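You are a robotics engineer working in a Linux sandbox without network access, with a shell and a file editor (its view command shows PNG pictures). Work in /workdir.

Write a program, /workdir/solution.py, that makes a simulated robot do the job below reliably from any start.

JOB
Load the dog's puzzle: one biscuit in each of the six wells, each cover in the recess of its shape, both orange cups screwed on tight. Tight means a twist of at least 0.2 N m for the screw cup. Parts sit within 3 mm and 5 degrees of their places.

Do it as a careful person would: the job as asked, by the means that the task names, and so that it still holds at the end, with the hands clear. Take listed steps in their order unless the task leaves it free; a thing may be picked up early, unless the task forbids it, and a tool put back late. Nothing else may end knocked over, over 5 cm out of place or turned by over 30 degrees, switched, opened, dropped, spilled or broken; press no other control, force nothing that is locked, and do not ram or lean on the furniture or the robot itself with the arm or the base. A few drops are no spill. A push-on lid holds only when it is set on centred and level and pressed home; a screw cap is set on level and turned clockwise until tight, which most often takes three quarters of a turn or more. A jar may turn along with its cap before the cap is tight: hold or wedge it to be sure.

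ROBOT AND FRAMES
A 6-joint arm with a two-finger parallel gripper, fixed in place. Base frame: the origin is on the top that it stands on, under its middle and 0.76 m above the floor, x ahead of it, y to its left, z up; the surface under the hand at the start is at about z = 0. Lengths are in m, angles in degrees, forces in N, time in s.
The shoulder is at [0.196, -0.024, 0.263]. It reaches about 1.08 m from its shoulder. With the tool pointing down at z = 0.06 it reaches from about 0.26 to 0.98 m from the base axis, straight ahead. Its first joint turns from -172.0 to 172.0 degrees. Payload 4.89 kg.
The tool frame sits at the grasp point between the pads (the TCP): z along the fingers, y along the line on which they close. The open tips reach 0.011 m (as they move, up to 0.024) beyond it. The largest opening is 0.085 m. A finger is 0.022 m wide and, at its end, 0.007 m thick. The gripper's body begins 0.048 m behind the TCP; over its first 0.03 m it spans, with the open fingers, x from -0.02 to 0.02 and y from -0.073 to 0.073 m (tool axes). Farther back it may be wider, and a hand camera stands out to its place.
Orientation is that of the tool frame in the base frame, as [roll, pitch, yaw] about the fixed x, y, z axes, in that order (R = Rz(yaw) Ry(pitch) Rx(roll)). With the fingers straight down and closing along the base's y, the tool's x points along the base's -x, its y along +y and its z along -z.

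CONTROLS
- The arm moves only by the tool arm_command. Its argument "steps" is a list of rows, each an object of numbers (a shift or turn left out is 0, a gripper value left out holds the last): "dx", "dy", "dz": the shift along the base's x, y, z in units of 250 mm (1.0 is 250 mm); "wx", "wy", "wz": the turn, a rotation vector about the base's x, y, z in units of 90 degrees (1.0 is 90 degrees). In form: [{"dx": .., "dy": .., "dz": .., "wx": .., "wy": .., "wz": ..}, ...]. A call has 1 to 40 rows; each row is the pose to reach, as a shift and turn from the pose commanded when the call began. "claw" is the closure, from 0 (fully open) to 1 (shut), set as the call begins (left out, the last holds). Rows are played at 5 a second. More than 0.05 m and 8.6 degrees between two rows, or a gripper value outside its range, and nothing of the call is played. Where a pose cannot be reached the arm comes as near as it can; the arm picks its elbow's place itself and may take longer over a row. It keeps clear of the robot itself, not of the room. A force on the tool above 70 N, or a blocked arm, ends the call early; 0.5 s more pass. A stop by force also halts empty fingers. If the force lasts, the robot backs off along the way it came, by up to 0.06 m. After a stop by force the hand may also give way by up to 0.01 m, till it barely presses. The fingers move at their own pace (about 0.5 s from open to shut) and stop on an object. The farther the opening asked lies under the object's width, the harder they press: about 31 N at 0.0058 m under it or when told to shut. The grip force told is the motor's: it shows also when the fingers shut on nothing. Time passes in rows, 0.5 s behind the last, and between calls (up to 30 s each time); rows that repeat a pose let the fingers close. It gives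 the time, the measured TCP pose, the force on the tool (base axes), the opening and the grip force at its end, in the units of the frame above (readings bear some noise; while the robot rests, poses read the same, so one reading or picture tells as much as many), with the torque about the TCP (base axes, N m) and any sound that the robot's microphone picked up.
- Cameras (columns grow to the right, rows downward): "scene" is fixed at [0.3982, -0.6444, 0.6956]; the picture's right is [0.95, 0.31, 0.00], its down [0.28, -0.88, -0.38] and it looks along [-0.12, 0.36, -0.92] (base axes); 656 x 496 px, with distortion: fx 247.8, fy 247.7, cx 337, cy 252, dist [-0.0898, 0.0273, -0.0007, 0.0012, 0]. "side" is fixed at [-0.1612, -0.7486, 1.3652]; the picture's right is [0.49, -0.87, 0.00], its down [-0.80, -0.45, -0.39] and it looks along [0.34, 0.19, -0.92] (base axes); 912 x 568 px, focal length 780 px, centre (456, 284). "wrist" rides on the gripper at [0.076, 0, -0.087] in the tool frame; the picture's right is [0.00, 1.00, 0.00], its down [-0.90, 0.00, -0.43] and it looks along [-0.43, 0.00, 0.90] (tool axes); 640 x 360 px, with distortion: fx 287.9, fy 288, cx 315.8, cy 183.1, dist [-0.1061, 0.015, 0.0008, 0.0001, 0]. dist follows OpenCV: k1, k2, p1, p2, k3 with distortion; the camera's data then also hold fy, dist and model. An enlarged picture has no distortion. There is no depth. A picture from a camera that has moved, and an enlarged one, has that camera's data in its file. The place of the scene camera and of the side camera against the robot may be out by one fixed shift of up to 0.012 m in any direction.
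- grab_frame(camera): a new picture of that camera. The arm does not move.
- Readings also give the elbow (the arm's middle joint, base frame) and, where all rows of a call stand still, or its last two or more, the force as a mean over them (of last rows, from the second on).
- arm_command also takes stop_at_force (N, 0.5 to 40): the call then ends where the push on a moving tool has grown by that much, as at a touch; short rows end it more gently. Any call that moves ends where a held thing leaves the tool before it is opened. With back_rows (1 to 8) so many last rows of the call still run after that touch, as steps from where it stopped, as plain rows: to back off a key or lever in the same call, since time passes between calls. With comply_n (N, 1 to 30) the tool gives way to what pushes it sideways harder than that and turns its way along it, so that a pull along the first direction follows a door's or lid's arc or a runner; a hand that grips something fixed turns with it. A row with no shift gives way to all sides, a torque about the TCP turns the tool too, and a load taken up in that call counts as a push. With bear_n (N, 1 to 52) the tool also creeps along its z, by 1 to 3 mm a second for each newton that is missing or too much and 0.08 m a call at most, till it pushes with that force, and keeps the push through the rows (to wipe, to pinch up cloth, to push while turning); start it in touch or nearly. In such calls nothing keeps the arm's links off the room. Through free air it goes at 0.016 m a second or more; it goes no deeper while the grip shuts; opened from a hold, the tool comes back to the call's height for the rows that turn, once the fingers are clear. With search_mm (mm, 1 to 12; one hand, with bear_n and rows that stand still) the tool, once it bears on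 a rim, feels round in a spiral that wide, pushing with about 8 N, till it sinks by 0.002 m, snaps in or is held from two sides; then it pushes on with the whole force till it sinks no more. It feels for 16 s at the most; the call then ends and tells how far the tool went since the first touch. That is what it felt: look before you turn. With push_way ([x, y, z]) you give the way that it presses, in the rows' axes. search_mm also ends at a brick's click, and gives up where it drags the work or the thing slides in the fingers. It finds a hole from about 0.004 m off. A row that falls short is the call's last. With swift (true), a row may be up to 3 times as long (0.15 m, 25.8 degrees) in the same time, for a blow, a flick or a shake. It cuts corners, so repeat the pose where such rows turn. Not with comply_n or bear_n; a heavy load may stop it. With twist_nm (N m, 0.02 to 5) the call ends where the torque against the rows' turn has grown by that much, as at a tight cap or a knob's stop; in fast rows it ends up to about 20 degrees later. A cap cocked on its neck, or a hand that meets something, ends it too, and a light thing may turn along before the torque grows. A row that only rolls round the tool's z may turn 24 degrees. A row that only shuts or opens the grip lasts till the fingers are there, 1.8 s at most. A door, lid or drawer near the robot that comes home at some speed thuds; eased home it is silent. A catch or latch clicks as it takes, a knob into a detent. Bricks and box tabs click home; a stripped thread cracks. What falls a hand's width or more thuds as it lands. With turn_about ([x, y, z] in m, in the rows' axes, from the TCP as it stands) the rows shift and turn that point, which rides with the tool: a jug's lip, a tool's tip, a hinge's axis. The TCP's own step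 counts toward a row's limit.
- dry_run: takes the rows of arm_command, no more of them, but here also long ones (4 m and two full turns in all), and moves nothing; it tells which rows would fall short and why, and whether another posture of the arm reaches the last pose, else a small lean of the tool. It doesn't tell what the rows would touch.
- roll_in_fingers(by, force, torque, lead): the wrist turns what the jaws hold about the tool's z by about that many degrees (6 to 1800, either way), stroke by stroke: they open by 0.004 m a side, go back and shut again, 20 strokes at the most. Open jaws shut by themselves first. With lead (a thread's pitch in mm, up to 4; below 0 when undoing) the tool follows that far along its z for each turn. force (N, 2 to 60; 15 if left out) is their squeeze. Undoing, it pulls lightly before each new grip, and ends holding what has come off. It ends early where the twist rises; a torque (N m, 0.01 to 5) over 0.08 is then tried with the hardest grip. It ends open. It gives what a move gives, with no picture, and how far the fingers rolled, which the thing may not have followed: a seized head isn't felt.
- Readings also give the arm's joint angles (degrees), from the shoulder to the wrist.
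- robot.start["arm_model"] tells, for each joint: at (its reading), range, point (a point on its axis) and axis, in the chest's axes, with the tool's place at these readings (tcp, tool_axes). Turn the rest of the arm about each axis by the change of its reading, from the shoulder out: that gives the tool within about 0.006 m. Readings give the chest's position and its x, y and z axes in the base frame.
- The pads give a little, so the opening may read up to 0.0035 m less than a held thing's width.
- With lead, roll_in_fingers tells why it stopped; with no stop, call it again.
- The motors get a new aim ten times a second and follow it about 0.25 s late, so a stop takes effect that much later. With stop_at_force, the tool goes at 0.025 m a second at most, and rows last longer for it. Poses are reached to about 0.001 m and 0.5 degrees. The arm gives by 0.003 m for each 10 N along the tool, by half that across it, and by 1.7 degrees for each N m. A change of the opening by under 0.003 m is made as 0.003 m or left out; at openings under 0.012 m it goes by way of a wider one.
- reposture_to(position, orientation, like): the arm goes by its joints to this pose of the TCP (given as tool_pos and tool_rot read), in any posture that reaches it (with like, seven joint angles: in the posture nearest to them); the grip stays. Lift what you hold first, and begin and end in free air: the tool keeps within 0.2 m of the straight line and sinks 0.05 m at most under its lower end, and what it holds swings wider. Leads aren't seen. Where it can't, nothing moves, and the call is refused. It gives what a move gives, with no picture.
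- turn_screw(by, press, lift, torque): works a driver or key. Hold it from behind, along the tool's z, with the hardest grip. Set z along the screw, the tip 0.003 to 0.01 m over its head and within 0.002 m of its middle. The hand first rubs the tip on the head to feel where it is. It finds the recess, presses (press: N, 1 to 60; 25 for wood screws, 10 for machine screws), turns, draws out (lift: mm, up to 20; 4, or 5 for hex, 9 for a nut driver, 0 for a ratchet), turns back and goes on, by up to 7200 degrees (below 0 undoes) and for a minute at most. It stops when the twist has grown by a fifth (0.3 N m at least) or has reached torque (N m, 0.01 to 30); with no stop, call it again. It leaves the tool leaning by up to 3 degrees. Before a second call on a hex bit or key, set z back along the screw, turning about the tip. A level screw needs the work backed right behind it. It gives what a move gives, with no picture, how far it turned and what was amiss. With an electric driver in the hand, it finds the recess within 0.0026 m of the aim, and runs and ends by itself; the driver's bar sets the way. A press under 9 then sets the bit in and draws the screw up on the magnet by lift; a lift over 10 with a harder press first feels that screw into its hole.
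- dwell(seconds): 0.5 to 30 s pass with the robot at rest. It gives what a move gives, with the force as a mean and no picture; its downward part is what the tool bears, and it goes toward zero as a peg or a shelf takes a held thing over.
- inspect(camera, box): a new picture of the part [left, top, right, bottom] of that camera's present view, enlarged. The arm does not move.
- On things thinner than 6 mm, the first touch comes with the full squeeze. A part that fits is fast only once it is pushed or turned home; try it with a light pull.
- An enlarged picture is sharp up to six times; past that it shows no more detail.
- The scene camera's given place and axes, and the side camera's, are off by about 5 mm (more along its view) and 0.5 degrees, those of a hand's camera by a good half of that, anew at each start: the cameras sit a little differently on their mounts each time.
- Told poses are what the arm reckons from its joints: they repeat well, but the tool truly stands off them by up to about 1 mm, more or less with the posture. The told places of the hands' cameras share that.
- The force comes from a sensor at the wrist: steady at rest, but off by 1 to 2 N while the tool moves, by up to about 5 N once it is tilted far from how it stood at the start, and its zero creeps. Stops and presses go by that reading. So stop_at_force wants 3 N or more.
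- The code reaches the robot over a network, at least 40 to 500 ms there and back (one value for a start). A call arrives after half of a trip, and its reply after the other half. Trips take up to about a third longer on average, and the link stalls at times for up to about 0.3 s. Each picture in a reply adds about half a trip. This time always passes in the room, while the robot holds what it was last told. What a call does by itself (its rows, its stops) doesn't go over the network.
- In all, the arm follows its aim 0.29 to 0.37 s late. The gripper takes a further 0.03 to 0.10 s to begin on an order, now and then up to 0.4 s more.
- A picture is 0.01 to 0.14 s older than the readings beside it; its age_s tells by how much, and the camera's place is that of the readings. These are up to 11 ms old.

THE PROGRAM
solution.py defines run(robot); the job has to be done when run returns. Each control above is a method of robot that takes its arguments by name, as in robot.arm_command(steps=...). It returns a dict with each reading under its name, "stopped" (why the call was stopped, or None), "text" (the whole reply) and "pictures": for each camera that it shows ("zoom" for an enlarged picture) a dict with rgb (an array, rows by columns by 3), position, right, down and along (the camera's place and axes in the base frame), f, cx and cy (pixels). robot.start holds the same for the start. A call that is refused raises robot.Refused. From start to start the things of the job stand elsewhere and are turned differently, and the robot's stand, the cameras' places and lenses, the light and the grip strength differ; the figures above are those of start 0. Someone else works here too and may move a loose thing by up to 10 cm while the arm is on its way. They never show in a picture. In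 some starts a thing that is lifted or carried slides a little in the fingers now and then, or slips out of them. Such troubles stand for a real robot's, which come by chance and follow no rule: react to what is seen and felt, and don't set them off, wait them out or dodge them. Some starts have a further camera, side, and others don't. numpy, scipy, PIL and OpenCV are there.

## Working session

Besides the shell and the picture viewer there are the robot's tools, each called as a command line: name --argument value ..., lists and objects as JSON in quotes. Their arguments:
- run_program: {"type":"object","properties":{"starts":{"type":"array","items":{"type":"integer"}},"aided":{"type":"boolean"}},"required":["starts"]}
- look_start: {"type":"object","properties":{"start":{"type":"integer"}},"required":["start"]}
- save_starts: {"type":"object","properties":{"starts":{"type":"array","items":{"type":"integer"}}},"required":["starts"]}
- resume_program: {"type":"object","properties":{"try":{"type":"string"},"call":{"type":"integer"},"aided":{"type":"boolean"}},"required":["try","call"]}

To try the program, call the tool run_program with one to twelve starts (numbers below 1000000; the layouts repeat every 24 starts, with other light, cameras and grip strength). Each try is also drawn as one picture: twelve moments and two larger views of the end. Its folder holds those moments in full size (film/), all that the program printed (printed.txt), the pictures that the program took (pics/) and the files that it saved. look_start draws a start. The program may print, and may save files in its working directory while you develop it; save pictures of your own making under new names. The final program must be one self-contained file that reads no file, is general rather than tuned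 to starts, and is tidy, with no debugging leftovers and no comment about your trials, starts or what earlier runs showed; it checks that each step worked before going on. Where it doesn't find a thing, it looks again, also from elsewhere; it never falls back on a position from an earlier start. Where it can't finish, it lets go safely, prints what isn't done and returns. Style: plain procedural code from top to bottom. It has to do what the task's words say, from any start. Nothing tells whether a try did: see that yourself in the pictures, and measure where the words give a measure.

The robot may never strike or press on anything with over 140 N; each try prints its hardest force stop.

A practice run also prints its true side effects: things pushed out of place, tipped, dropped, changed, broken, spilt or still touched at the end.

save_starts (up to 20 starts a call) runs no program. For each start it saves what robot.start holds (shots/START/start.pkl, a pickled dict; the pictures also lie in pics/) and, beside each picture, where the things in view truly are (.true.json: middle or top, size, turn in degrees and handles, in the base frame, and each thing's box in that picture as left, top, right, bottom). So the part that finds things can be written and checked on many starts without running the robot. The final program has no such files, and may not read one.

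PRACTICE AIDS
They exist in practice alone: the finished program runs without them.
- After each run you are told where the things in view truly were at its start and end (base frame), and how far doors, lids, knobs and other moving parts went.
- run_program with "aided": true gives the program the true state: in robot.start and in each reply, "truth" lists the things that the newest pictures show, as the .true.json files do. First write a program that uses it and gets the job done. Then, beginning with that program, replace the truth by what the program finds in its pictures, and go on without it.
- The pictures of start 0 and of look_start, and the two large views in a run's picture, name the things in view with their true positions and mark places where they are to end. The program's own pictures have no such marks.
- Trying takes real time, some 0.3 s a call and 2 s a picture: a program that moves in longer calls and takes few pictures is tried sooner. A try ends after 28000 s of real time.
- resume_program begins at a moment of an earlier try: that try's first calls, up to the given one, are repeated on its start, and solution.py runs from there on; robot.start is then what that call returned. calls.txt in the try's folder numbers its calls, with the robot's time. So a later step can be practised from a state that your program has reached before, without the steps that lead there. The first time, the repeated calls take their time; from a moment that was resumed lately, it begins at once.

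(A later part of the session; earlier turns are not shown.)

```bash
cd /workdir; cat src/c_camera.py src/d_fit.py
```

```text
# ---------------------------------------------------------------- pictures

def make_view(picture):
    """A picture of the hand camera, whose steady place also tells best where the tool stands."""
    told = shift(*picture["position"])
    told[:3, :3] = np.array([picture["right"], picture["down"], picture["along"]]).T
    W.mountings.append(inverse(W.reading) @ told)
    W.tool = told @ inverse(np.mean(W.mountings, axis=0))
    smooth = cv2.GaussianBlur(picture["rgb"].astype(np.float32), (0, 0), 0.8)
    return SimpleNamespace(
        told=told, camera=told @ W.mount_error, image=np.log(smooth + 12), size=np.array(smooth.shape[1::-1]),
        focal=np.array([picture["f"], picture.get("fy", picture["f"])]), dist=picture.get("dist", np.zeros(5)),
        centre=np.array([picture["cx"], picture["cy"]]), hand=placed(W.tool, hand_solids(W.opening)))


def project(view, points):
    """Pixels of base-frame points; what lies far outside the view lands far outside the picture."""
    local = (points - view.camera[:3, 3]) @ view.camera[:3, :3]
    depth = np.maximum(local[..., 2], 1e-6)
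    x, y = local[..., 0] / depth, local[..., 1] / depth
    k1, k2, p1, p2, _ = view.dist
    r2 = np.minimum(x * x + y * y, 3.0)
    radial = 1 + k1 * r2 + k2 * r2 * r2
    bent = np.stack([x * radial + 2 * p1 * x * y + p2 * (r2 + 2 * x * x),
                     y * radial + 2 * p2 * x * y + p1 * (r2 + 2 * y * y)], axis=-1)
    return np.clip(bent * view.focal + view.centre, -9999, 9999)


def in_picture(view, pixels, margin=2):
    return ((pixels > margin) & (pixels < view.size - 1 - margin)).all(axis=-1)


def sample(image, pixels):
    return cv2.remap(image, pixels.astype(np.float32), None, cv2.INTER_LINEAR, borderMode=cv2.BORDER_REPLICATE)


def snap():
    return make_view(W.robot.grab_frame(camera="wrist")["pictures"]["wrist"])


def snap_close(point, radius):
    """An enlarged picture of the hand camera round a point."""
    lens = SimpleNamespace(**{**vars(W.lens), "camera": W.tool @ np.mean(W.mountings, axis=0) @ W.mount_error})
    middle = project(lens, point)
    half = min(lens.focal[1] * radius / np.linalg.norm(point - lens.camera[:3, 3]), lens.size[1] / 2 - 2)
    half = half * lens.size / lens.size[1]
    middle = np.clip(middle, half, lens.size - half)
    window = [int(value) for value in np.r_[middle - half, middle + half]]
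    return make_view(W.robot.inspect(camera="wrist", box=window)["pictures"]["zoom"])


def look_at(point, span, slant=(0, 0, -1), facing=None, strictness=1.0):
    """Brings the hand camera to `span` from the point, looking as nearly along `slant` as it can.

    With `facing`, the picture's downward direction is to be that one.
    """
    ray = unit(np.array([-0.26, 0, 0.97]))
    swing = np.degrees(np.arctan2(point[1] - W.arm.axis[1], point[0] - W.arm.axis[0]))
    choices = []
    for spin, pitch, roll in product(range(0, 360, 30), (-45, -30, -15, 0, 15, 30), (-30, -15, 0, 15, 30, 45)):
        pose = turn(z=swing) @ turn(y=pitch, x=roll) @ turn(z=spin) @ POINTING_DOWN
        pose[:3, 3] = point - pose[:3, :3] @ (CAMERA_AT + span * ray)
        askew = np.degrees(np.arccos(np.clip(pose[:3, :3] @ ray @ unit(np.array(slant, float)), -1, 1)))
        cost = strictness * askew + 0.3 * np.hypot(pitch, roll) + 0.06 * wrist_turn(pose)
        choices.append((cost + (0 if facing is None else 40 * (1 + pose[:3, 0] @ facing)), pose))
    opening = W.opening if W.held else FULL_OPENING
    spheres, solids, screens = moving_spheres(opening), obstacles(), STAND + card_solids()
    clear = (pose for _, pose in sorted(choices, key=lambda choice: choice[0])
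             if clearance(pose, spheres, solids) > 0.01
             and not hidden(point[None], apply(pose, CAMERA_AT), screens, -0.003))
    return any(travel(pose, None if W.held else opening) for pose in islice(clear, 8))


# ---------------------------------------------------------------- edge models
# A model has a row for each point on an edge: place (0:3), outward normal (3:6), when it shows (6),
# how far the thing's colour reaches inward (7), and which change of log colour to expect inward (8:11).

ALWAYS, FAR_SIDE, NEAR_SIDE = 0, 1, -1
ANY_CHANGE, LIGHTER, REDDER = np.zeros(3), np.full(3, 0.33), np.array([1.4, -2.2, 0.8])
TINTS = {"square": np.array([1.0, -1.4, 0.4]), "pentagon": np.array([-0.8, 0.9, -0.1]),
         "round": np.array([-0.3, 1.3, -1.0]), "hexagon": np.array([-0.7, 0.0, 0.7]),
         "cup": np.array([1.3, 0.0, -0.9]), "biscuit": np.array([-1.0, 2.4, -0.4])}
SHEET = np.hypot(CARD_LEAN, CARD_TOP)
CARD_FACE = turn(x=np.degrees(np.arctan2(CARD_TOP, CARD_LEAN)))


def edge_rows(points, normals, height, change, shows=ALWAYS, depth=1.0):
    rows = np.tile([0, 0, height, 0, 0, 0, shows, depth, *change], (len(points), 1)).astype(float)
    rows[:, :2], rows[:, 3:5] = points, normals
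    return rows


def circle(radius, count, at=(0.0, 0.0), first=0.0, last=360.0):
    angles = np.radians(first + (np.arange(count) + 0.5) / count * (last - first))
    normals = np.c_[np.cos(angles), np.sin(angles)]
    return at + radius * normals, normals


def outline(sides, apothem, at=(0.0, 0.0)):
    if not sides:
        return circle(apothem, 36, at)
    shares = np.tile(np.linspace(-0.85, 0.85, 36 // sides), sides) * np.tan(np.pi / sides)
    normals = np.repeat(side_normals(sides)[:, :2], 36 // sides, axis=0)
    return at + apothem * (normals + shares[:, None] * normals[:, ::-1] * [-1, 1]), normals


def rectangle(size, at=(0.0, 0.0)):
    points, normals = outline(4, 0.5)
    return at + points * size, normals


def biscuit_edges(rim, dot):
    quarter = np.vstack([
        edge_rows(*circle(LOBE_RADIUS, 8, LOBE_AT, -50, 155), BISCUIT_TOP, rim, depth=0.004),
        edge_rows([[x, WAIST] for x in (0.001, 0.004, 0.007)], [0, 1], BISCUIT_TOP, rim, depth=0.004)])
    rows = [quarter * [sx, sy, 1, sx, sy, 1, 1, 1, 1, 1, 1] for sx, sy in product((-1, 1), repeat=2)]
    dots = [edge_rows(*circle(0.001, 4, (x, 0)), BISCUIT_TOP, dot, depth=0.001) for x in (-0.008, 0, 0.008)]
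    return np.vstack(rows + dots)


def cover_edges(kind):
    sides, apothem, _ = COVERS[kind]
    return np.vstack([edge_rows(*outline(sides, apothem), COVER_TOP - 0.0003, TINTS[kind], FAR_SIDE, 0.008),
                      edge_rows(*outline(sides, apothem), 0.0003, TINTS[kind], NEAR_SIDE, 0.008),
                      edge_rows(*circle(KNOB_RADIUS, 24), KNOB_TOP - 0.001, -TINTS[kind], FAR_SIDE, 0.008)])


def cup_edges():
    dots = [edge_rows(*circle(0.0019, 4, at), CUP_TOP, -LIGHTER, depth=0.0019) for at in circle(0.012, 6)[0]]
    return np.vstack([edge_rows(*circle(CUP_RADIUS, 48), CUP_TOP - 0.002, TINTS["cup"], FAR_SIDE, 0.008),
                      edge_rows(*circle(CUP_RADIUS, 24), 0.0005, TINTS["cup"], NEAR_SIDE, 0.008)] + dots)


def puzzle_edges():
    painted = [edge_rows(*outline(sides, apothem, WELLS[kind]), PUZZLE_TOP, TINTS[kind], depth=0.0017)
               for kind, (sides, _, apothem) in COVERS.items()]
    mouths = [edge_rows(*circle(WELL_RADIUS, 24, WELLS[name]), NECK_TOP, -LIGHTER, NEAR_SIDE) for name in NECKS]
    return np.vstack(painted + mouths)


def card_edges():
    sheet = edge_rows(*rectangle((2 * CARD_HALF, SHEET), (0, SHEET / 2)), 0.0, 0.6 * LIGHTER, depth=0.004)
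    sheet[:, :3], sheet[:, 3:6] = apply(CARD_FACE, sheet[:, :3]), apply(CARD_FACE, sheet[:, 3:6])
    foot = edge_rows(*rectangle((2 * CARD_HALF, CARD_FOOT), (0, CARD_FOOT / 2)), 0.002, 0.6 * LIGHTER)
    return np.vstack([sheet, foot[foot[:, 1] > 0.001]])


def puzzle_sketch():
    wells = [edge_rows(*circle(0.026, 6, at), PUZZLE_TOP, -LIGHTER) for at in WELLS.values()]
    return np.vstack([edge_rows(*rectangle((0.28, 0.195)), PUZZLE_TOP, LIGHTER)] + wells)


EDGES = {"biscuit": biscuit_edges(ANY_CHANGE, -LIGHTER), "sunk biscuit": biscuit_edges(2.5 * LIGHTER, -2.5 * LIGHTER),
         "cup": cup_edges(), **{kind: cover_edges(kind) for kind in COVERS},
         "puzzle": puzzle_edges(), "puzzle sketch": puzzle_sketch(), "card": card_edges(),
         "plate": edge_rows(*circle(PLATE_RADIUS, 36), PLATE_TOP, 0.4 * TINTS["hexagon"]),
         **{name: edge_rows(*rectangle(size), BOARD_TOP, REDDER) for name, size in BOARD_SIZES.items()}}


# ---------------------------------------------------------------- fitting a model to pictures

# Which of x, y, z and the three turns a fit may change.
FLAT, RAISED, TILTED = np.array([[1, 1, 0, 0, 0, 1], [1, 1, 1, 0, 0, 1], [1, 1, 0, 1, 1, 1]])
ROCKING, SLIDING, FREE = np.array([[1, 0, 0, 0, 1, 1], [1, 0, 1, 0, 1, 1], [1, 1, 1, 1, 1, 1]])


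def pixel_size(view, points):
    return np.linalg.norm(points - view.camera[:3, 3], axis=-1) / view.focal[0]


def facing_right(edges, points, normals, view):
    """Which edge points lie on the side of the thing where they show against the background."""
    return edges[:, 6] * ((points - view.camera[:3, 3]) * normals).sum(axis=-1) >= 0


def strength(edges, change):
    """How strongly these changes of log colour (last axis) are the ones that the edges (next to last) expect."""
    return np.where(edges[:, 8:].any(axis=1), (change * edges[:, 8:]).sum(axis=-1),
                    0.6 * np.linalg.norm(change, axis=-1))


def unhidden(edges, pose, view, screens):
    points = apply(pose, edges[:, :3])
    return edges[~hidden(points, view.camera[:3, 3], view.hand + screens, 0.0005)]


def match(edges, poses, view, reach):
    """For each pose: how well the view shows the edges within `reach`, summed, and how many lie in the view."""
    points = edges[:, :3] @ poses[:, :3, :3].transpose(0, 2, 1) + poses[:, None, :3, 3]
    normals = edges[:, 3:6] @ poses[:, :3, :3].transpose(0, 2, 1)
    reach = np.maximum(reach, 1.5 * pixel_size(view, poses[:, None, :3, 3]))
    inner = project(view, points - normals * np.minimum(reach, edges[:, 7])[..., None])
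    outer = project(view, points + normals * reach[..., None])
    seen = in_picture(view, inner) & in_picture(view, outer) & facing_right(edges, points, normals, view)
    inside = sample(view.image, inner)
    shown = np.tanh(strength(edges, inside - sample(view.image, outer)) / 0.25)
    plain = ~edges[:, 8:].any(axis=1)
    if plain.any():
        # Where any change will do, the inside has to be of one colour, though shadows may dim it.
        unlike = inside[:, plain] - np.median(inside[:, plain], axis=1, keepdims=True)
        unlike -= 0.7 * unlike.mean(axis=-1, keepdims=True)
        shown[:, plain] *= 1.3 * np.exp(-(unlike ** 2).sum(axis=-1) / 0.03) - 0.3
    return (shown * seen).sum(axis=1), seen.sum(axis=1)


def scores(models, poses, views, reach):
    """The mean match of each pose over the views; a pose that is little seen scores low."""
    results = []
    for first in range(0, len(poses), 4000):
        total, count = np.sum([match(edges, poses[first:first + 4000], view, reach)
                               for edges, view in zip(models, views) if len(edges)], axis=0)
        results.append(total / (count + 12))
    return np.concatenate(results)


def nudged(poses, steps):
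    """The poses shifted and turned (in radians) about their own places, in the base's axes."""
    moved = np.broadcast_to(poses, (len(steps), 4, 4)).copy()
    moved[:, :3, :3] = Rotation.from_rotvec(steps[:, 3:]).as_matrix() @ moved[:, :3, :3]
    moved[:, :3, 3] += steps[:, :3]
    return moved


def pose_grid(pose, half, step, yaws):
    span = np.arange(-half, half + step / 2, step)
    return nudged(pose, np.array([[x, y, 0, 0, 0, np.radians(yaw)] for x, y, yaw in product(span, span, yaws)]))


def search(model, views, poses, spread, finest, free=FLAT, screens=()):
    """Breeds the best of the poses, ever more finely; gives the winner and its score."""
    edges = EDGES[model]
    size = np.linalg.norm(edges[:, :2], axis=1).max()
    models = [edges] * len(views)
    while True:
        marks = scores(models, poses, views, spread)
        best = poses[np.argsort(-marks)[:12]]
        if spread <= finest:
            return best[0], marks.max()
        models = [unhidden(edges, best[0], view, list(screens)) for view in views]
        if not any(map(len, models)):
            return best[0], 0.0
        parents = best[np.arange(70 * free.sum()) % len(best)]
        steps = W.random.normal(size=(len(parents), 6)) * free * spread / [1.6, 1.6, 1.6, size, size, 1.6 * size]
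        poses = np.vstack([best, nudged(parents, steps)])
        spread *= 0.75


def find_edges(edges, pose, view, reach):
    """Looks across each edge point for its edge; gives the points, the planes they belong in, and weights."""
    points, normals = apply(pose, edges[:, :3]), edges[:, 3:6] @ pose[:3, :3].T
    pixel = pixel_size(view, pose[:3, 3])
    offsets = np.linspace(-1, 1, 41) * (reach + 3 * pixel)
    pixels = project(view, points + offsets[:, None, None] * normals)
    seen = in_picture(view, pixels).all(axis=0) & facing_right(edges, points, normals, view)
    colours = sample(view.image, pixels)
    lag = int(np.clip(np.ceil(1.5 * pixel / (offsets[1] - offsets[0])), 2, 10))
    slopes = strength(edges, colours[:-2 * lag] - colours[2 * lag:])
    offsets = offsets[lag:-lag, None]
    peak = (slopes * (1 - 0.5 * (offsets / offsets[-1]) ** 2)).argmax(axis=0)
    top = slopes[peak, np.arange(len(edges))]
    near = np.maximum(slopes - 0.6 * top, 0) * (abs(np.arange(len(offsets))[:, None] - peak) <= 2 * lag) + 1e-9
    found = points + normals * ((near * offsets).sum(axis=0) / near.sum(axis=0))[:, None]
    planes = unit(np.cross(np.cross(pose[:3, 2], normals), found - view.camera[:3, 3]))
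    gaps = ((found - points) * planes).sum(axis=1)
    return points[seen], planes[seen], gaps[seen], np.clip(top / 0.15 - 0.25, 0, 1)[seen]


def refine(model, views, pose, reach, free=FLAT, screens=(), calibrate=False):
    """Moves the pose till its edges lie on those in the views; gives it and the share of edges that do.

    With `calibrate`, the hand camera's mounting error is solved for as well.
    """
    for reach in reach * np.array([1, 1, 0.6, 0.4, 0.25, 0.15, 0.15]):
        rows, wanted, hits = [np.zeros((0, 12))], [np.zeros(0)], [np.zeros(12)]
        for view in views:
            edges = unhidden(EDGES[model], pose, view, list(screens))
            if len(edges):
                points, planes, gaps, trust = find_edges(edges, pose, view, reach)
                noise = 0.0002 + 0.5 * pixel_size(view, pose[:3, 3])
                weights = np.sqrt(trust / (1 + (gaps / (noise + 0.3 * reach)) ** 2) ** 2) / noise
                eye, axes = view.camera[:3, 3], view.camera[:3, :3]
                rows.append(weights[:, None] * np.c_[planes, np.cross(points - pose[:3, 3], planes),
                                                     -planes @ axes, -np.cross(points - eye, planes) @ axes])
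                wanted.append(weights * gaps)
                hits.append((trust > 0.2) & (abs(gaps) < 2 * noise))
        rows = np.vstack(rows) * np.r_[free, [calibrate] * 6]
        stiffness = np.repeat([300, 10, 600, 700], 3) ** 2
        mounting = np.r_[np.zeros(6), W.mount_error[:3, 3], np.radians(turn_between(np.eye(4), W.mount_error))]
        step = np.linalg.solve(rows.T @ rows + np.diag(stiffness),
                               rows.T @ np.concatenate(wanted) - stiffness * mounting)
        pose = nudged(pose, step[None, :6])[0]
        if calibrate:
            W.mount_error = W.mount_error @ nudged(np.eye(4), step[None, 6:])[0]
            for view in views:
                view.camera = view.told @ W.mount_error
    return pose, np.concatenate(hits).mean()
```

```bash
cd /workdir; cat src/e_find.py src/f_grasp.py
```

```text
# ---------------------------------------------------------------- finding the parts

# The range of hue angles of each kind, which glare hardly changes, and the log colour of the puzzle's wood.
HUES = {"square": (-25, 25), "pentagon": (115, 178), "round": (73, 105), "hexagon": (-165, -105),
        "cup": (33, 72), "biscuit": (50, 76)}
WOOD = np.array([0.17, 0.07, -0.16])
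TOPS = {"biscuit": BISCUIT_TOP, "cup": CUP_TOP, **dict.fromkeys(COVERS, COVER_TOP)}


def colours_at(view, points):
    return sample(view.image, project(view, points)[None])[0]


def looks_like(kind, pose, view):
    """Whether the top of a part at this pose has the hue of its kind."""
    spots = circle(0.004, 12)[0] * (3.5, 1) if kind == "biscuit" else circle(0.021, 12)[0]
    colours = colours_at(view, apply(pose, np.c_[spots, np.full(12, TOPS[kind])]))
    red, green, blue = np.median(colours, axis=0) - W.white
    hue = np.degrees(np.arctan2(green - blue, red - green))
    return HUES[kind][0] < hue < HUES[kind][1] and np.hypot(green - blue, red - green) > 0.25


def gap_to_puzzle(points):
    return gap_to(placed(W.puzzle, puzzle_solids())[0], points)


def on_puzzle(points):
    return gap_to_puzzle(points * [1, 1, 0]) < 0


def ground_under(point):
    """The height of what a thing at this point would lie on."""
    if on_puzzle(point):
        return PUZZLE_TOP
    boards = [placed(pose, [prop_solid(name)])[0] for name, pose in W.props.items()]
    return BOARD_TOP if any(gap_to(board, point * [1, 1, 0]) < 0 for board in boards) else 0.0


def screens_for(part=None):
    """What can stand between the camera and a thing."""
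    screens = STAND + card_solids()
    for other in W.parts:
        if other is not part and other.score > 0.35:
            screens += placed(W.tool @ W.grip if other is W.held else other.pose, part_solids(other.kind))
    return screens


def likely_spots(kind, view, centre, half):
    """Points near the centre where a patch of the kind's colour stands out, the plainest first."""
    step = 0.002
    span = np.arange(-half, half, step)
    grid = np.dstack([*np.meshgrid(span + centre[0], span + centre[1]), np.zeros((len(span), len(span)))])
    wooden = on_puzzle(grid)
    grid[..., 2] = TOPS[kind] + np.where(wooden, PUZZLE_TOP, 0.8 * BOARD_TOP)
    pixels = project(view, grid)
    size = (0.005 if kind == "biscuit" else 0.016) / step
    colours = sample(view.image, pixels)
    patches = cv2.GaussianBlur(colours, (0, 0), size) - cv2.GaussianBlur(colours, (0, 0), 2.5 * size)
    # A biscuit is lighter than the table, but against the puzzle's wood it is only more orange.
    relief = np.where(wooden, patches @ TINTS["cup" if kind == "biscuit" else kind], patches @ TINTS[kind])
    peaks = (relief == cv2.dilate(relief, np.ones((17, 17)))) & (relief > 0.04) & in_picture(view, pixels, 8)
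    spots = grid[peaks][np.argsort(-relief[peaks])]
    return spots[~hidden(spots, view.camera[:3, 3], view.hand + STAND + card_solids(), 0.002)]


def tilts_of(pose, kind):
    """The pose, and others with the top in the same place but leaning."""
    top, angles = shift(z=TOPS[kind]), (15, 30, 42) if kind == "biscuit" else (8, 16)
    leans = [(0, 0)] + [angle * way for angle in angles for way in circle(1, 8)[0]]
    return np.array([pose @ top @ shift(*offset) @ turn(*lean) @ inverse(top) for lean in leans
                     for offset in product((-0.003, 0, 0.003), repeat=2)])


def parts_in(view, kind, centre, half):
    """The parts of this kind that the view shows near the centre, each with its score."""
    found, eye, screens = [], view.camera[:3, 3], STAND + card_solids()
    for spot in likely_spots(kind, view, centre, half)[:24 if kind == "biscuit" else 5]:
        # The wells and their painted outlines can pass for parts, so more is asked of a part on the puzzle.
        ground, least = ground_under(spot), (0.3 if kind == "biscuit" else 0.42) + 0.09 * on_puzzle(spot)
        spot = spot + (eye - spot) * (ground + TOPS[kind] - spot[2]) / (eye - spot)[2]
        poses = pose_grid(shift(spot[0], spot[1], ground), 0.009, 0.003, range(0, 180, 12))
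        pose, score = search(kind, [view], poses, 0.003, 0.0015, screens=screens)
        if score > least / 3:
            pose, score = search(kind, [view], tilts_of(pose, kind), 0.0025, 0.0008, TILTED, screens)
        if score > least and looks_like(kind, pose, view) and gap_to_puzzle(apply(pose, [0, 0, TOPS[kind]])) > 0.005:
            found.append(SimpleNamespace(kind=kind, pose=pose, score=score, well=None, misses=[]))
    return found


def note_parts(view, centre, half):
    """Brings the list of loose parts up to date with what the view shows near the centre."""
    def apart(a, b):
        return np.linalg.norm(a.pose[:2, 3] - b.pose[:2, 3])

    def in_sight(part):
        spot = apply(part.pose, [[0, 0, TOPS[part.kind]]])
        return (abs(spot[0, :2] - centre[:2]).max() < half - 0.02 and in_picture(view, project(view, spot), 25)[0]
                and not hidden(spot, view.camera[:3, 3], view.hand + STAND + card_solids(), 0.01)[0])

    def same_place(a, b):
        if b.well and a.kind != b.kind:
            return False
        return apart(a, b) < (0.018 if a.kind == b.kind == "biscuit" and not b.well else 0.034)

    wanted = [kind for kind in TOPS if sum(part.kind == kind for part in W.parts if part.well) < COUNTS.get(kind, 1)]
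    fresh = [part for kind in wanted for part in parts_in(view, kind, centre, half)]
    known, W.parts = loose(), [part for part in W.parts if part.well or part is W.held]
    for part in sorted(fresh, key=lambda part: -part.score) + [part for part in known if not in_sight(part)]:
        if not any(same_place(part, other) for other in W.parts):
            part.misses = next((old.misses for old in known if old.kind == part.kind and apart(old, part) < 0.01), [])
            W.parts.append(part)


def loose(kind=None):
    """The loose parts, or those of one kind: first what is in the way on the puzzle, then the surest."""
    parts = [part for part in W.parts if kind in (None, part.kind) and not part.well and part is not W.held]
    return sorted(parts, key=lambda part: 0.2 * len(part.misses) - part.score - 0.4 * on_puzzle(part.pose[:3, 3]))


def note_props(view, centre):
    """Looks for the boards and the plate near the centre of a wide view."""
    screens = screens_for() + placed(W.puzzle, puzzle_solids())
    for names, half, yaws in ((list(BOARD_SIZES), 0.17, range(0, 180, 6)), (["plate"], 0.45, [0])):
        poses = pose_grid(shift(*centre[:2]), half, 0.015, yaws)
        fits = [(*search(name, [view], poses, 0.01, 0.002, screens=screens), name) for name in names]
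        pose, score, name = max(fits, key=lambda fit: fit[1])
        if score > max(0.2 if name == "plate" else 0.15, W.prop_scores.get(name, 0)):
            W.props[name], W.prop_scores[name] = refine(name, [view], pose, 0.004, screens=screens)[0], score


def survey(point, span, props=False):
    """Looks down on a point of the table and notes what lies round it."""
    if not look_at(point, span):
        return False
    view = snap()
    if props:
        note_props(view, point)
    note_parts(view, point, 0.8 * span)
    return True


def lookouts():
    """Points round the puzzle to look for parts at; first those to either side of it, as seen from the card."""
    frame = shift(*W.puzzle[:2, 3])
    frame[:3, :3] = (W.puzzle if W.card is None else W.card)[:3, :3]
    spots = [(0.33, 0), (-0.33, 0), (0, 0), (0.3, -0.2), (-0.3, -0.2), (0.45, 0.1), (-0.45, 0.1), (0, -0.28),
             (0.3, 0.25), (-0.3, 0.25), (0.55, -0.15), (-0.55, -0.15)]
    return [apply(frame, [*spot, 0]) for spot in spots]


def measure_part(part, views):
    """Fits a part's whole pose to close views; tells whether they show it there."""
    kind, screens = part.kind, screens_for(part)
    poses = np.concatenate([tilts_of(levelled(part.pose), kind), [part.pose]])
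    pose, score = search(kind, views, poses, 0.0025, 0.0004, FREE, screens)
    pose, share = refine(kind, views, pose, 0.001, FREE, screens)
    # From above a small tilt hardly shows, so a part is taken to lie flat where it can and where that fits as well.
    ground, flat = ground_under(pose[:3, 3]), levelled(pose)
    flat[2, 3] = ground
    flat, flat_score = search(kind, views, pose_grid(flat, 0.008, 0.002, (-6, 0, 6)), 0.002, 0.0004, FLAT, screens)
    flat, flat_share = refine(kind, views, flat, 0.001, FLAT, screens)
    underside = apply(flat, 1.05 * EDGES[kind][::2, :3])
    if flat_share > share - 0.04 and max(map(ground_under, underside)) <= ground:
        pose, score = flat, max(score, flat_score)
    # The part may have been moved between the views, so the newest one has to show it.
    share = refine(kind, views[-1:], pose, 0.001, FLAT, screens)[1]
    if score < (0.18 if kind == "biscuit" else 0.4) or share < 0.55 or pose[2, 3] < ground - 0.021:
        return False
    part.pose = pose
    return True


# ---------------------------------------------------------------- finding the puzzle and the card

def well_pose(name, height):
    return W.puzzle @ shift(*WELLS[name], height)


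def set_puzzle(pose):
    """Notes the puzzle's place; what is already in it has moved with it."""
    for part in W.parts:
        if part.well:
            part.pose = pose @ inverse(W.puzzle) @ part.pose
    W.puzzle = pose


def look_around(swing, reach):
    """Four pictures from high up, the hand turned by a quarter between them."""
    posture = posture_of(W.tool)
    follow(sweep(posture, np.r_[posture[:2], max(posture[2], 0.33), posture[3:]]))
    views = []
    for spin in np.array([135, 45, -45, -135]) * (1 if posture[5] > 0 else -1):
        follow(sweep(posture_of(W.tool), np.array([swing, np.clip(reach, 0.35, 0.7), 0.40, 0, 0, spin])))
        views.append(snap())
    return views


def spot_puzzle(views, centre, half, calibrate=False):
    """Searches the views for the puzzle; tells whether they show it."""
    poses = pose_grid(shift(*centre[:2]), half, 0.02, range(0, 180, 10))
    rough, _ = search("puzzle sketch", views, poses, 0.012, 0.004)
    screens = STAND + card_solids()
    pose, _ = max((search("puzzle", views, np.array([rough @ turn(z=yaw)]), 0.008, 0.002, screens=screens)
                   for yaw in (0, 180)), key=lambda fit: fit[1])
    pose, share = refine("puzzle", views, pose, 0.006, screens=screens, calibrate=calibrate)
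    if share > 0.55:
        set_puzzle(pose)
    return share > 0.55


def paper_view(view):
    """The view with 1 where it shows the colour of paper and 0 where it does not."""
    red, green, blue = np.moveaxis(view.image - W.white, 2, 0)
    paper = np.exp(-((red - green) ** 2 + (green - blue) ** 2) / 0.09) * np.clip((green + 1.4) / 0.6, 0, 1)
    return SimpleNamespace(**{**vars(view), "image": np.dstack([paper] * 3).astype(np.float32)})


def paper_shares(poses, views):
    """For each pose of the card: how much of it the views show, and in the colour of paper."""
    skin = np.array([[x, share * y, share * z] for x in np.linspace(-0.19, 0.19, 7) for share in (0.15, 0.4, 0.65, 0.9)
                     for y, z in ((CARD_LEAN, CARD_TOP), (CARD_FOOT, 0))])
    points, total, count = skin @ poses[:, :3, :3].transpose(0, 2, 1) + poses[:, None, :3, 3], 0, 0
    for view in views:
        pixels = project(view, points)
        seen = in_picture(view, pixels)
        total, count = total + (sample(view.image, pixels)[..., 0] * seen).sum(axis=1), count + seen.sum(axis=1)
    return total / np.maximum(count, 0.55 * len(skin) * len(views))


def spot_card(views, poses):
    """Searches the views for the card near these poses; tells whether they show it."""
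    views = [paper_view(view) for view in views]
    poses = poses[paper_shares(poses, views) > 0.45]
    if not len(poses):
        return False
    pose, score = search("card", views, poses, 0.015, 0.002)
    seen = score > 0.24 and paper_shares(pose[None], views)[0] > 0.55
    if seen:
        W.card = refine("card", views, pose, 0.004)[0]
    return seen


def note_white(views):
    """Takes the camera's colour cast from the puzzle's bare wood."""
    bare = apply(W.puzzle, [[x, y, PUZZLE_TOP] for x in (-0.044, 0.044) for y in (-0.08, -0.01, 0, 0.01, 0.08)])
    wood = [colours_at(view, bare)[in_picture(view, project(view, bare)) & ~hidden(bare, view.camera[:3, 3], view.hand)]
            for view in views]
    W.white = np.median(np.vstack(wood), axis=0) - WOOD


def find_scene():
    """Finds the puzzle, and the card that faces it, before the arm swings far."""
    swing, reach = posture_of(W.tool)[:2]
    for blind_swing in (20, -40, 70, -100, 0):
        views = look_around(swing, reach)
        if not spot_puzzle(views, W.tool[:3, 3], 0.6, calibrate=True) and W.puzzle is None:
            swing = np.clip(swing + blind_swing, -105, 105)
            continue
        note_white(views)
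        poses = pose_grid(W.puzzle, 0.4, 0.025, range(0, 360, 6))
        towards = np.einsum("nij,ni->nj", poses[:, :3, :3], W.puzzle[:3, 3] - poses[:, :3, 3])
        if spot_card(views, poses[(towards[:, 1] < -0.08) & (abs(towards[:, 0]) < 0.28)]):
            return
        swing, reach = (np.array([swing, reach]) + posture_of(W.puzzle @ POINTING_DOWN)[:2]) / 2
    if W.puzzle is None:
        raise Missing("the puzzle was not found")


def calibrate_camera():
    """Measures how the hand camera sits on its mount, from near and far views of the puzzle."""
    for _ in range(3):
        views, before, facing = [], W.mount_error, unit(W.tool[:3, 0] * [1, 1, 0])
        for span, yaw in ((0.33, 0), (0.16, 0), (0.16, 120), (0.16, 240)):
            if look_at(apply(W.puzzle, [0, 0, PUZZLE_TOP]), span, facing=apply(turn(z=yaw), facing), strictness=0.2):
                views.append(snap())
        pose, _ = refine("puzzle", views, W.puzzle, 0.006, screens=screens_for(), calibrate=True)
        pose, share = refine("puzzle", views, pose, 0.002, screens=screens_for(), calibrate=True)
        if share > 0.85:
            set_puzzle(pose)
            note_white(views)
            return
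        W.mount_error = before
        find_puzzle_again()


def find_puzzle_again():
    for slant in ((0, 0, -1), (0.4, 0, -1), (0, 0.4, -1), (-0.3, -0.3, -1)):
        if look_at(W.puzzle[:3, 3], 0.38, slant) and spot_puzzle([snap()], W.puzzle[:3, 3], 0.24):
            return
    raise Failed("the puzzle was lost from sight")


def check_puzzle():
    """Measures the puzzle anew from close by; tells whether the picture shows it about where it was."""
    view, screens = snap(), screens_for()
    pose, share = refine("puzzle", [view], W.puzzle, 0.005, screens=screens)
    pose, share = refine("puzzle", [view], pose, 0.002, RAISED, screens)
    seen = share > 0.65 and abs(pose[2, 3]) < 0.004
    if seen:
        set_puzzle(pose)
    return seen


def look_into(well):
    """Brings the hand camera straight over a well, following the puzzle if that has moved."""
    for _ in range(3):
        before = W.puzzle
        if look_at(well_pose(well, WELL_FLOOR)[:3, 3], 0.17, strictness=2.0) and check_puzzle():
            if distance(before, W.puzzle) < 0.004:
                return
        else:
            find_puzzle_again()
    raise Failed("the well could not be looked into")


# ---------------------------------------------------------------- taking a part

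# For each way to hold a thing: its width, the opening to come down with, the height of the tips on it, and how far
# under its width the fingers are told to shut. A biscuit is held gently, but more firmly than just grazed.
Hold = namedtuple("Hold", "width opening height bite")
BY_ENDS, BY_CORNERS = Hold(0.0403, 0.053, 0.005, 0.0028), Hold(0.0416, 0.053, 0.005, 0.0028)
BY_WAIST, BY_KNOB = Hold(0.020, 0.032, 0.005, 0.0038), Hold(0.018, 0.036, 0.013, 0.006)
BY_RIM, BY_NECK = Hold(2 * CUP_RADIUS, 0.076, 0.007, 0.006), Hold(2 * NECK_RADIUS, 0.07, PUZZLE_TOP + 0.0075, 0.006)
STAND_OFF = 0.04


def grasp_pose(pose, hold, yaw, lean, height):
    """The tool on a part: closing across `yaw`, leaning about the closing line, its lowest corner at this height."""
    dip = HALF_FINGER * np.sin(np.radians(lean))
    tips = pose @ turn(z=yaw) @ shift(-dip, 0, height + abs(dip)) @ turn(y=lean) @ POINTING_DOWN
    return tips @ shift(z=-tip_reach(hold.width))


def grasps_for(part):
    """Ways to take the part with a clear hand, as (hold, tool pose), the best first."""
    if part.kind == "biscuit":
        # The waist comes last: a finger can wedge between the lobes.
        ways = [(BY_CORNERS if skew else BY_ENDS, yaw + skew, lean, 0.4 * abs(lean) + 20 * bool(skew))
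                for yaw, skew, lean in product((90, 270), (0, -11, 11, -22, 22), range(-80, 81, 8))]
        ways += [(BY_WAIST, yaw, lean, 45 + abs(lean)) for yaw in (0, 180) for lean in range(-48, 49, 8)]
    else:
        ways = [(BY_RIM if part.kind == "cup" else BY_KNOB, yaw, lean, 1.5 * abs(lean))
                for yaw in range(0, 360, 15) for lean in range(-42, 43, 6)]
    solids, choices = obstacles(part), []
    for hold, yaw, lean, cost in ways:
        lowest = hold.height - (0.003 if part.kind == "biscuit" and abs(lean) > 10 else 0)
        opened, clear = hand_spheres(hold.opening), []
        for height in np.arange(lowest, hold.height + 0.0035, 0.0015):
            pose = grasp_pose(part.pose, hold, yaw, lean, height)
            if (clearance(pose, np.vstack([opened, hand_spheres(hold.width)]), solids) > 0.0005
                    and clearance(pose @ shift(z=-STAND_OFF), opened, solids) > 0.002):
                sides = clearance(shift(z=0.002) @ pose, hand_spheres(hold.opening + 0.005), solids)
                clear.append((4000 * (height - lowest) + 6000 * max(0.0, 0.003 - sides), pose))
                if sides > 0.003:
                    break
        if clear:
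            cramped, pose = min(clear, key=lambda choice: choice[0])
            # A hand that leans is to have its camera on the upper side.
            cost += cramped + 0.3 * (180 - tilt_of(pose)) + 25 * max(0.0, -pose[2, 0]) + 0.04 * wrist_turn(pose)
            cost += sum(60 / (1 + (angle_between(pose, miss) / 15) ** 2) for miss in part.misses)
            choices.append((cost, hold, pose))
    return [choice[1:] for choice in sorted(choices, key=lambda choice: choice[0])]


def approach(part):
    """Brings the open hand in front of the best grasp that the arm can reach."""
    refused = []
    for hold, pose in grasps_for(part):
        if len(refused) < 40 and all(angle_between(pose, other) > 10 for other in refused):
            if travel(pose @ shift(z=-STAND_OFF), hold.opening, then=[pose]):
                return hold, pose
            refused.append(pose)
    part.misses.append(W.tool)
    raise Failed(f"there is no clear way to take the {part.kind}")


def draw_back():
    follow(line(W.tool, W.tool @ shift(z=-STAND_OFF), 0.015))


def close_look(part):
    return snap_close(apply(part.pose, [0, 0, 0.01]), 0.036 if part.kind == "biscuit" else 0.05)


def locate(kind):
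    """Finds a loose part of this kind and leaves the hand camera close over it; gives it and the view."""
    places, doubtful = [(place, span) for span in (0.36, 0.25) for place in lookouts()], []
    while True:
        parts = [part for part in loose(kind) if sum(distance(part.pose, pose) < 0.02 for pose in doubtful) < 2]
        if W.unsure_at is not None:
            place, W.unsure_at = W.unsure_at, None
            survey(place, 0.28)
        elif parts and len(doubtful) < 20:
            expected = parts[0]
            doubtful.append(expected.pose)
            if survey(expected.pose[:3, 3], 0.2):
                part = next((part for part in loose(kind) if distance(part.pose, expected.pose) < 0.03), expected)
                forget(part)
                view = close_look(part)
                if measure_part(part, [view]):
                    W.parts.append(part)
                    return part, view
        elif places:
            survey(*places.pop(0))
        else:
            raise Missing(f"no loose {kind} was found")


def squeeze(hold):
    """Shuts the fingers on something of about the hold's width or a little less; tells whether they hold it."""
    for narrower in 0.8 * hold.bite * np.arange(4):
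        set_opening(hold.width - hold.bite - narrower)
        if W.reply["grasp_force"] > 1500 * hold.bite:
            return -0.009 < W.opening - hold.width < 0.0035
        # The gripper makes no small changes, so the next try begins from a wider opening.
        set_opening(W.opening + 0.004)
    return False


def take(kind):
    """Takes a loose part of this kind and lifts it."""
    part, view = locate(kind)
    views, place = [view], part.pose[:3, 3]
    if tilt_of(part.pose) > 1 and look_at(place, 0.2, 0.7 * unit(place * [1, 1, 0]) - [0, 0, 1]):
        views.append(close_look(part))
        measure_part(part, views)
    approach(part)
    if not measure_part(part, views + [close_look(part)]):
        raise Failed(f"the {kind} is no longer where it was")
    hold, pose = approach(part)
    part.misses.append(pose)
    touched = feel_to(pose)
    if distance(W.tool, pose) > 0.003:
        draw_back()
        raise Failed(f"the fingers met something beside the {kind}")
    if touched:
        rise(0.001)
    if not squeeze(hold):
        set_opening(hold.opening)
        draw_back()
        raise Failed(f"the fingers missed the {kind}")
    W.held, W.hold, W.grip = part, hold, inverse(W.tool) @ part.pose
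    lifted = shift(z=0.012) @ W.tool
    follow([lifted] + line(lifted, shift(z=0.005) @ pose @ shift(z=-STAND_OFF), 0.015))


def check_grip():
    """Measures how the part sits in the fingers, where it may have slid or turned."""
    kind = W.held.kind
    view = snap_close(apply(W.tool @ W.grip, [0, 0, 0.01]), 0.03 if kind == "biscuit" else 0.04)
    view.camera, view.hand = inverse(W.tool) @ view.camera, hand_solids(W.opening)
    fits = [refine(kind, [view], W.grip, 0.0015)]
    for free, spread, doubt in ((ROCKING, 0.003, 0.06), (SLIDING, 0.002, 0.12), (SLIDING, 0.004, 0.12),
                                (SLIDING, 0.007, 0.12)):
        slid, _ = search(kind, [view], np.array([W.grip]), spread, 0.0004, free)
        slid, share = refine(kind, [view], slid, 0.001, free)
        fits.append((slid, share - doubt))
    grip, share = max(fits, key=lambda fit: fit[1])
    if share > 0.35:
        W.grip = grip


def release():
    """Lets go of the held part where it is and draws the hand back."""
    W.held.pose, W.held = W.tool @ W.grip, None
    set_opening(W.hold.opening)
    draw_back()


def tidy_hand():
    """Puts what the hand holds back where it lay, or else down where it is, and draws the hand up."""
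    if W.held is not None:
        travel(shift(z=0.025) @ W.held.pose @ inverse(W.grip))
        feel_to(shift(z=-0.003 - (W.tool @ W.grip)[2, 3]) @ W.tool, 4.0)
        release()
    elif W.reply["grasp_force"] > 3:
        set_opening(W.opening + 0.015)
    if W.tool[2, 3] < 0.09:
        rise(0.09 - W.tool[2, 3])


def reach_over(well, height, opening, closing=np.zeros(3)):
    """Brings the upright hand over a well; gives the pose that has its tips at this height there.

    With `closing`, the fingers are to close along that direction.
    """
    tips = [well_pose(well, height) @ turn(z=yaw) @ POINTING_DOWN for yaw in range(0, 360, 15)]
    for pose in sorted(tips, key=lambda pose: wrist_turn(pose) - 1000 * abs(pose[:3, 1] @ closing)):
        pose = pose @ shift(z=-tip_reach(opening))
        if travel(shift(z=CARRY_HEIGHT + 0.006 - height) @ pose, opening, then=[pose]):
            return pose
    raise Failed(f"there is no clear way to the {well} well")
```

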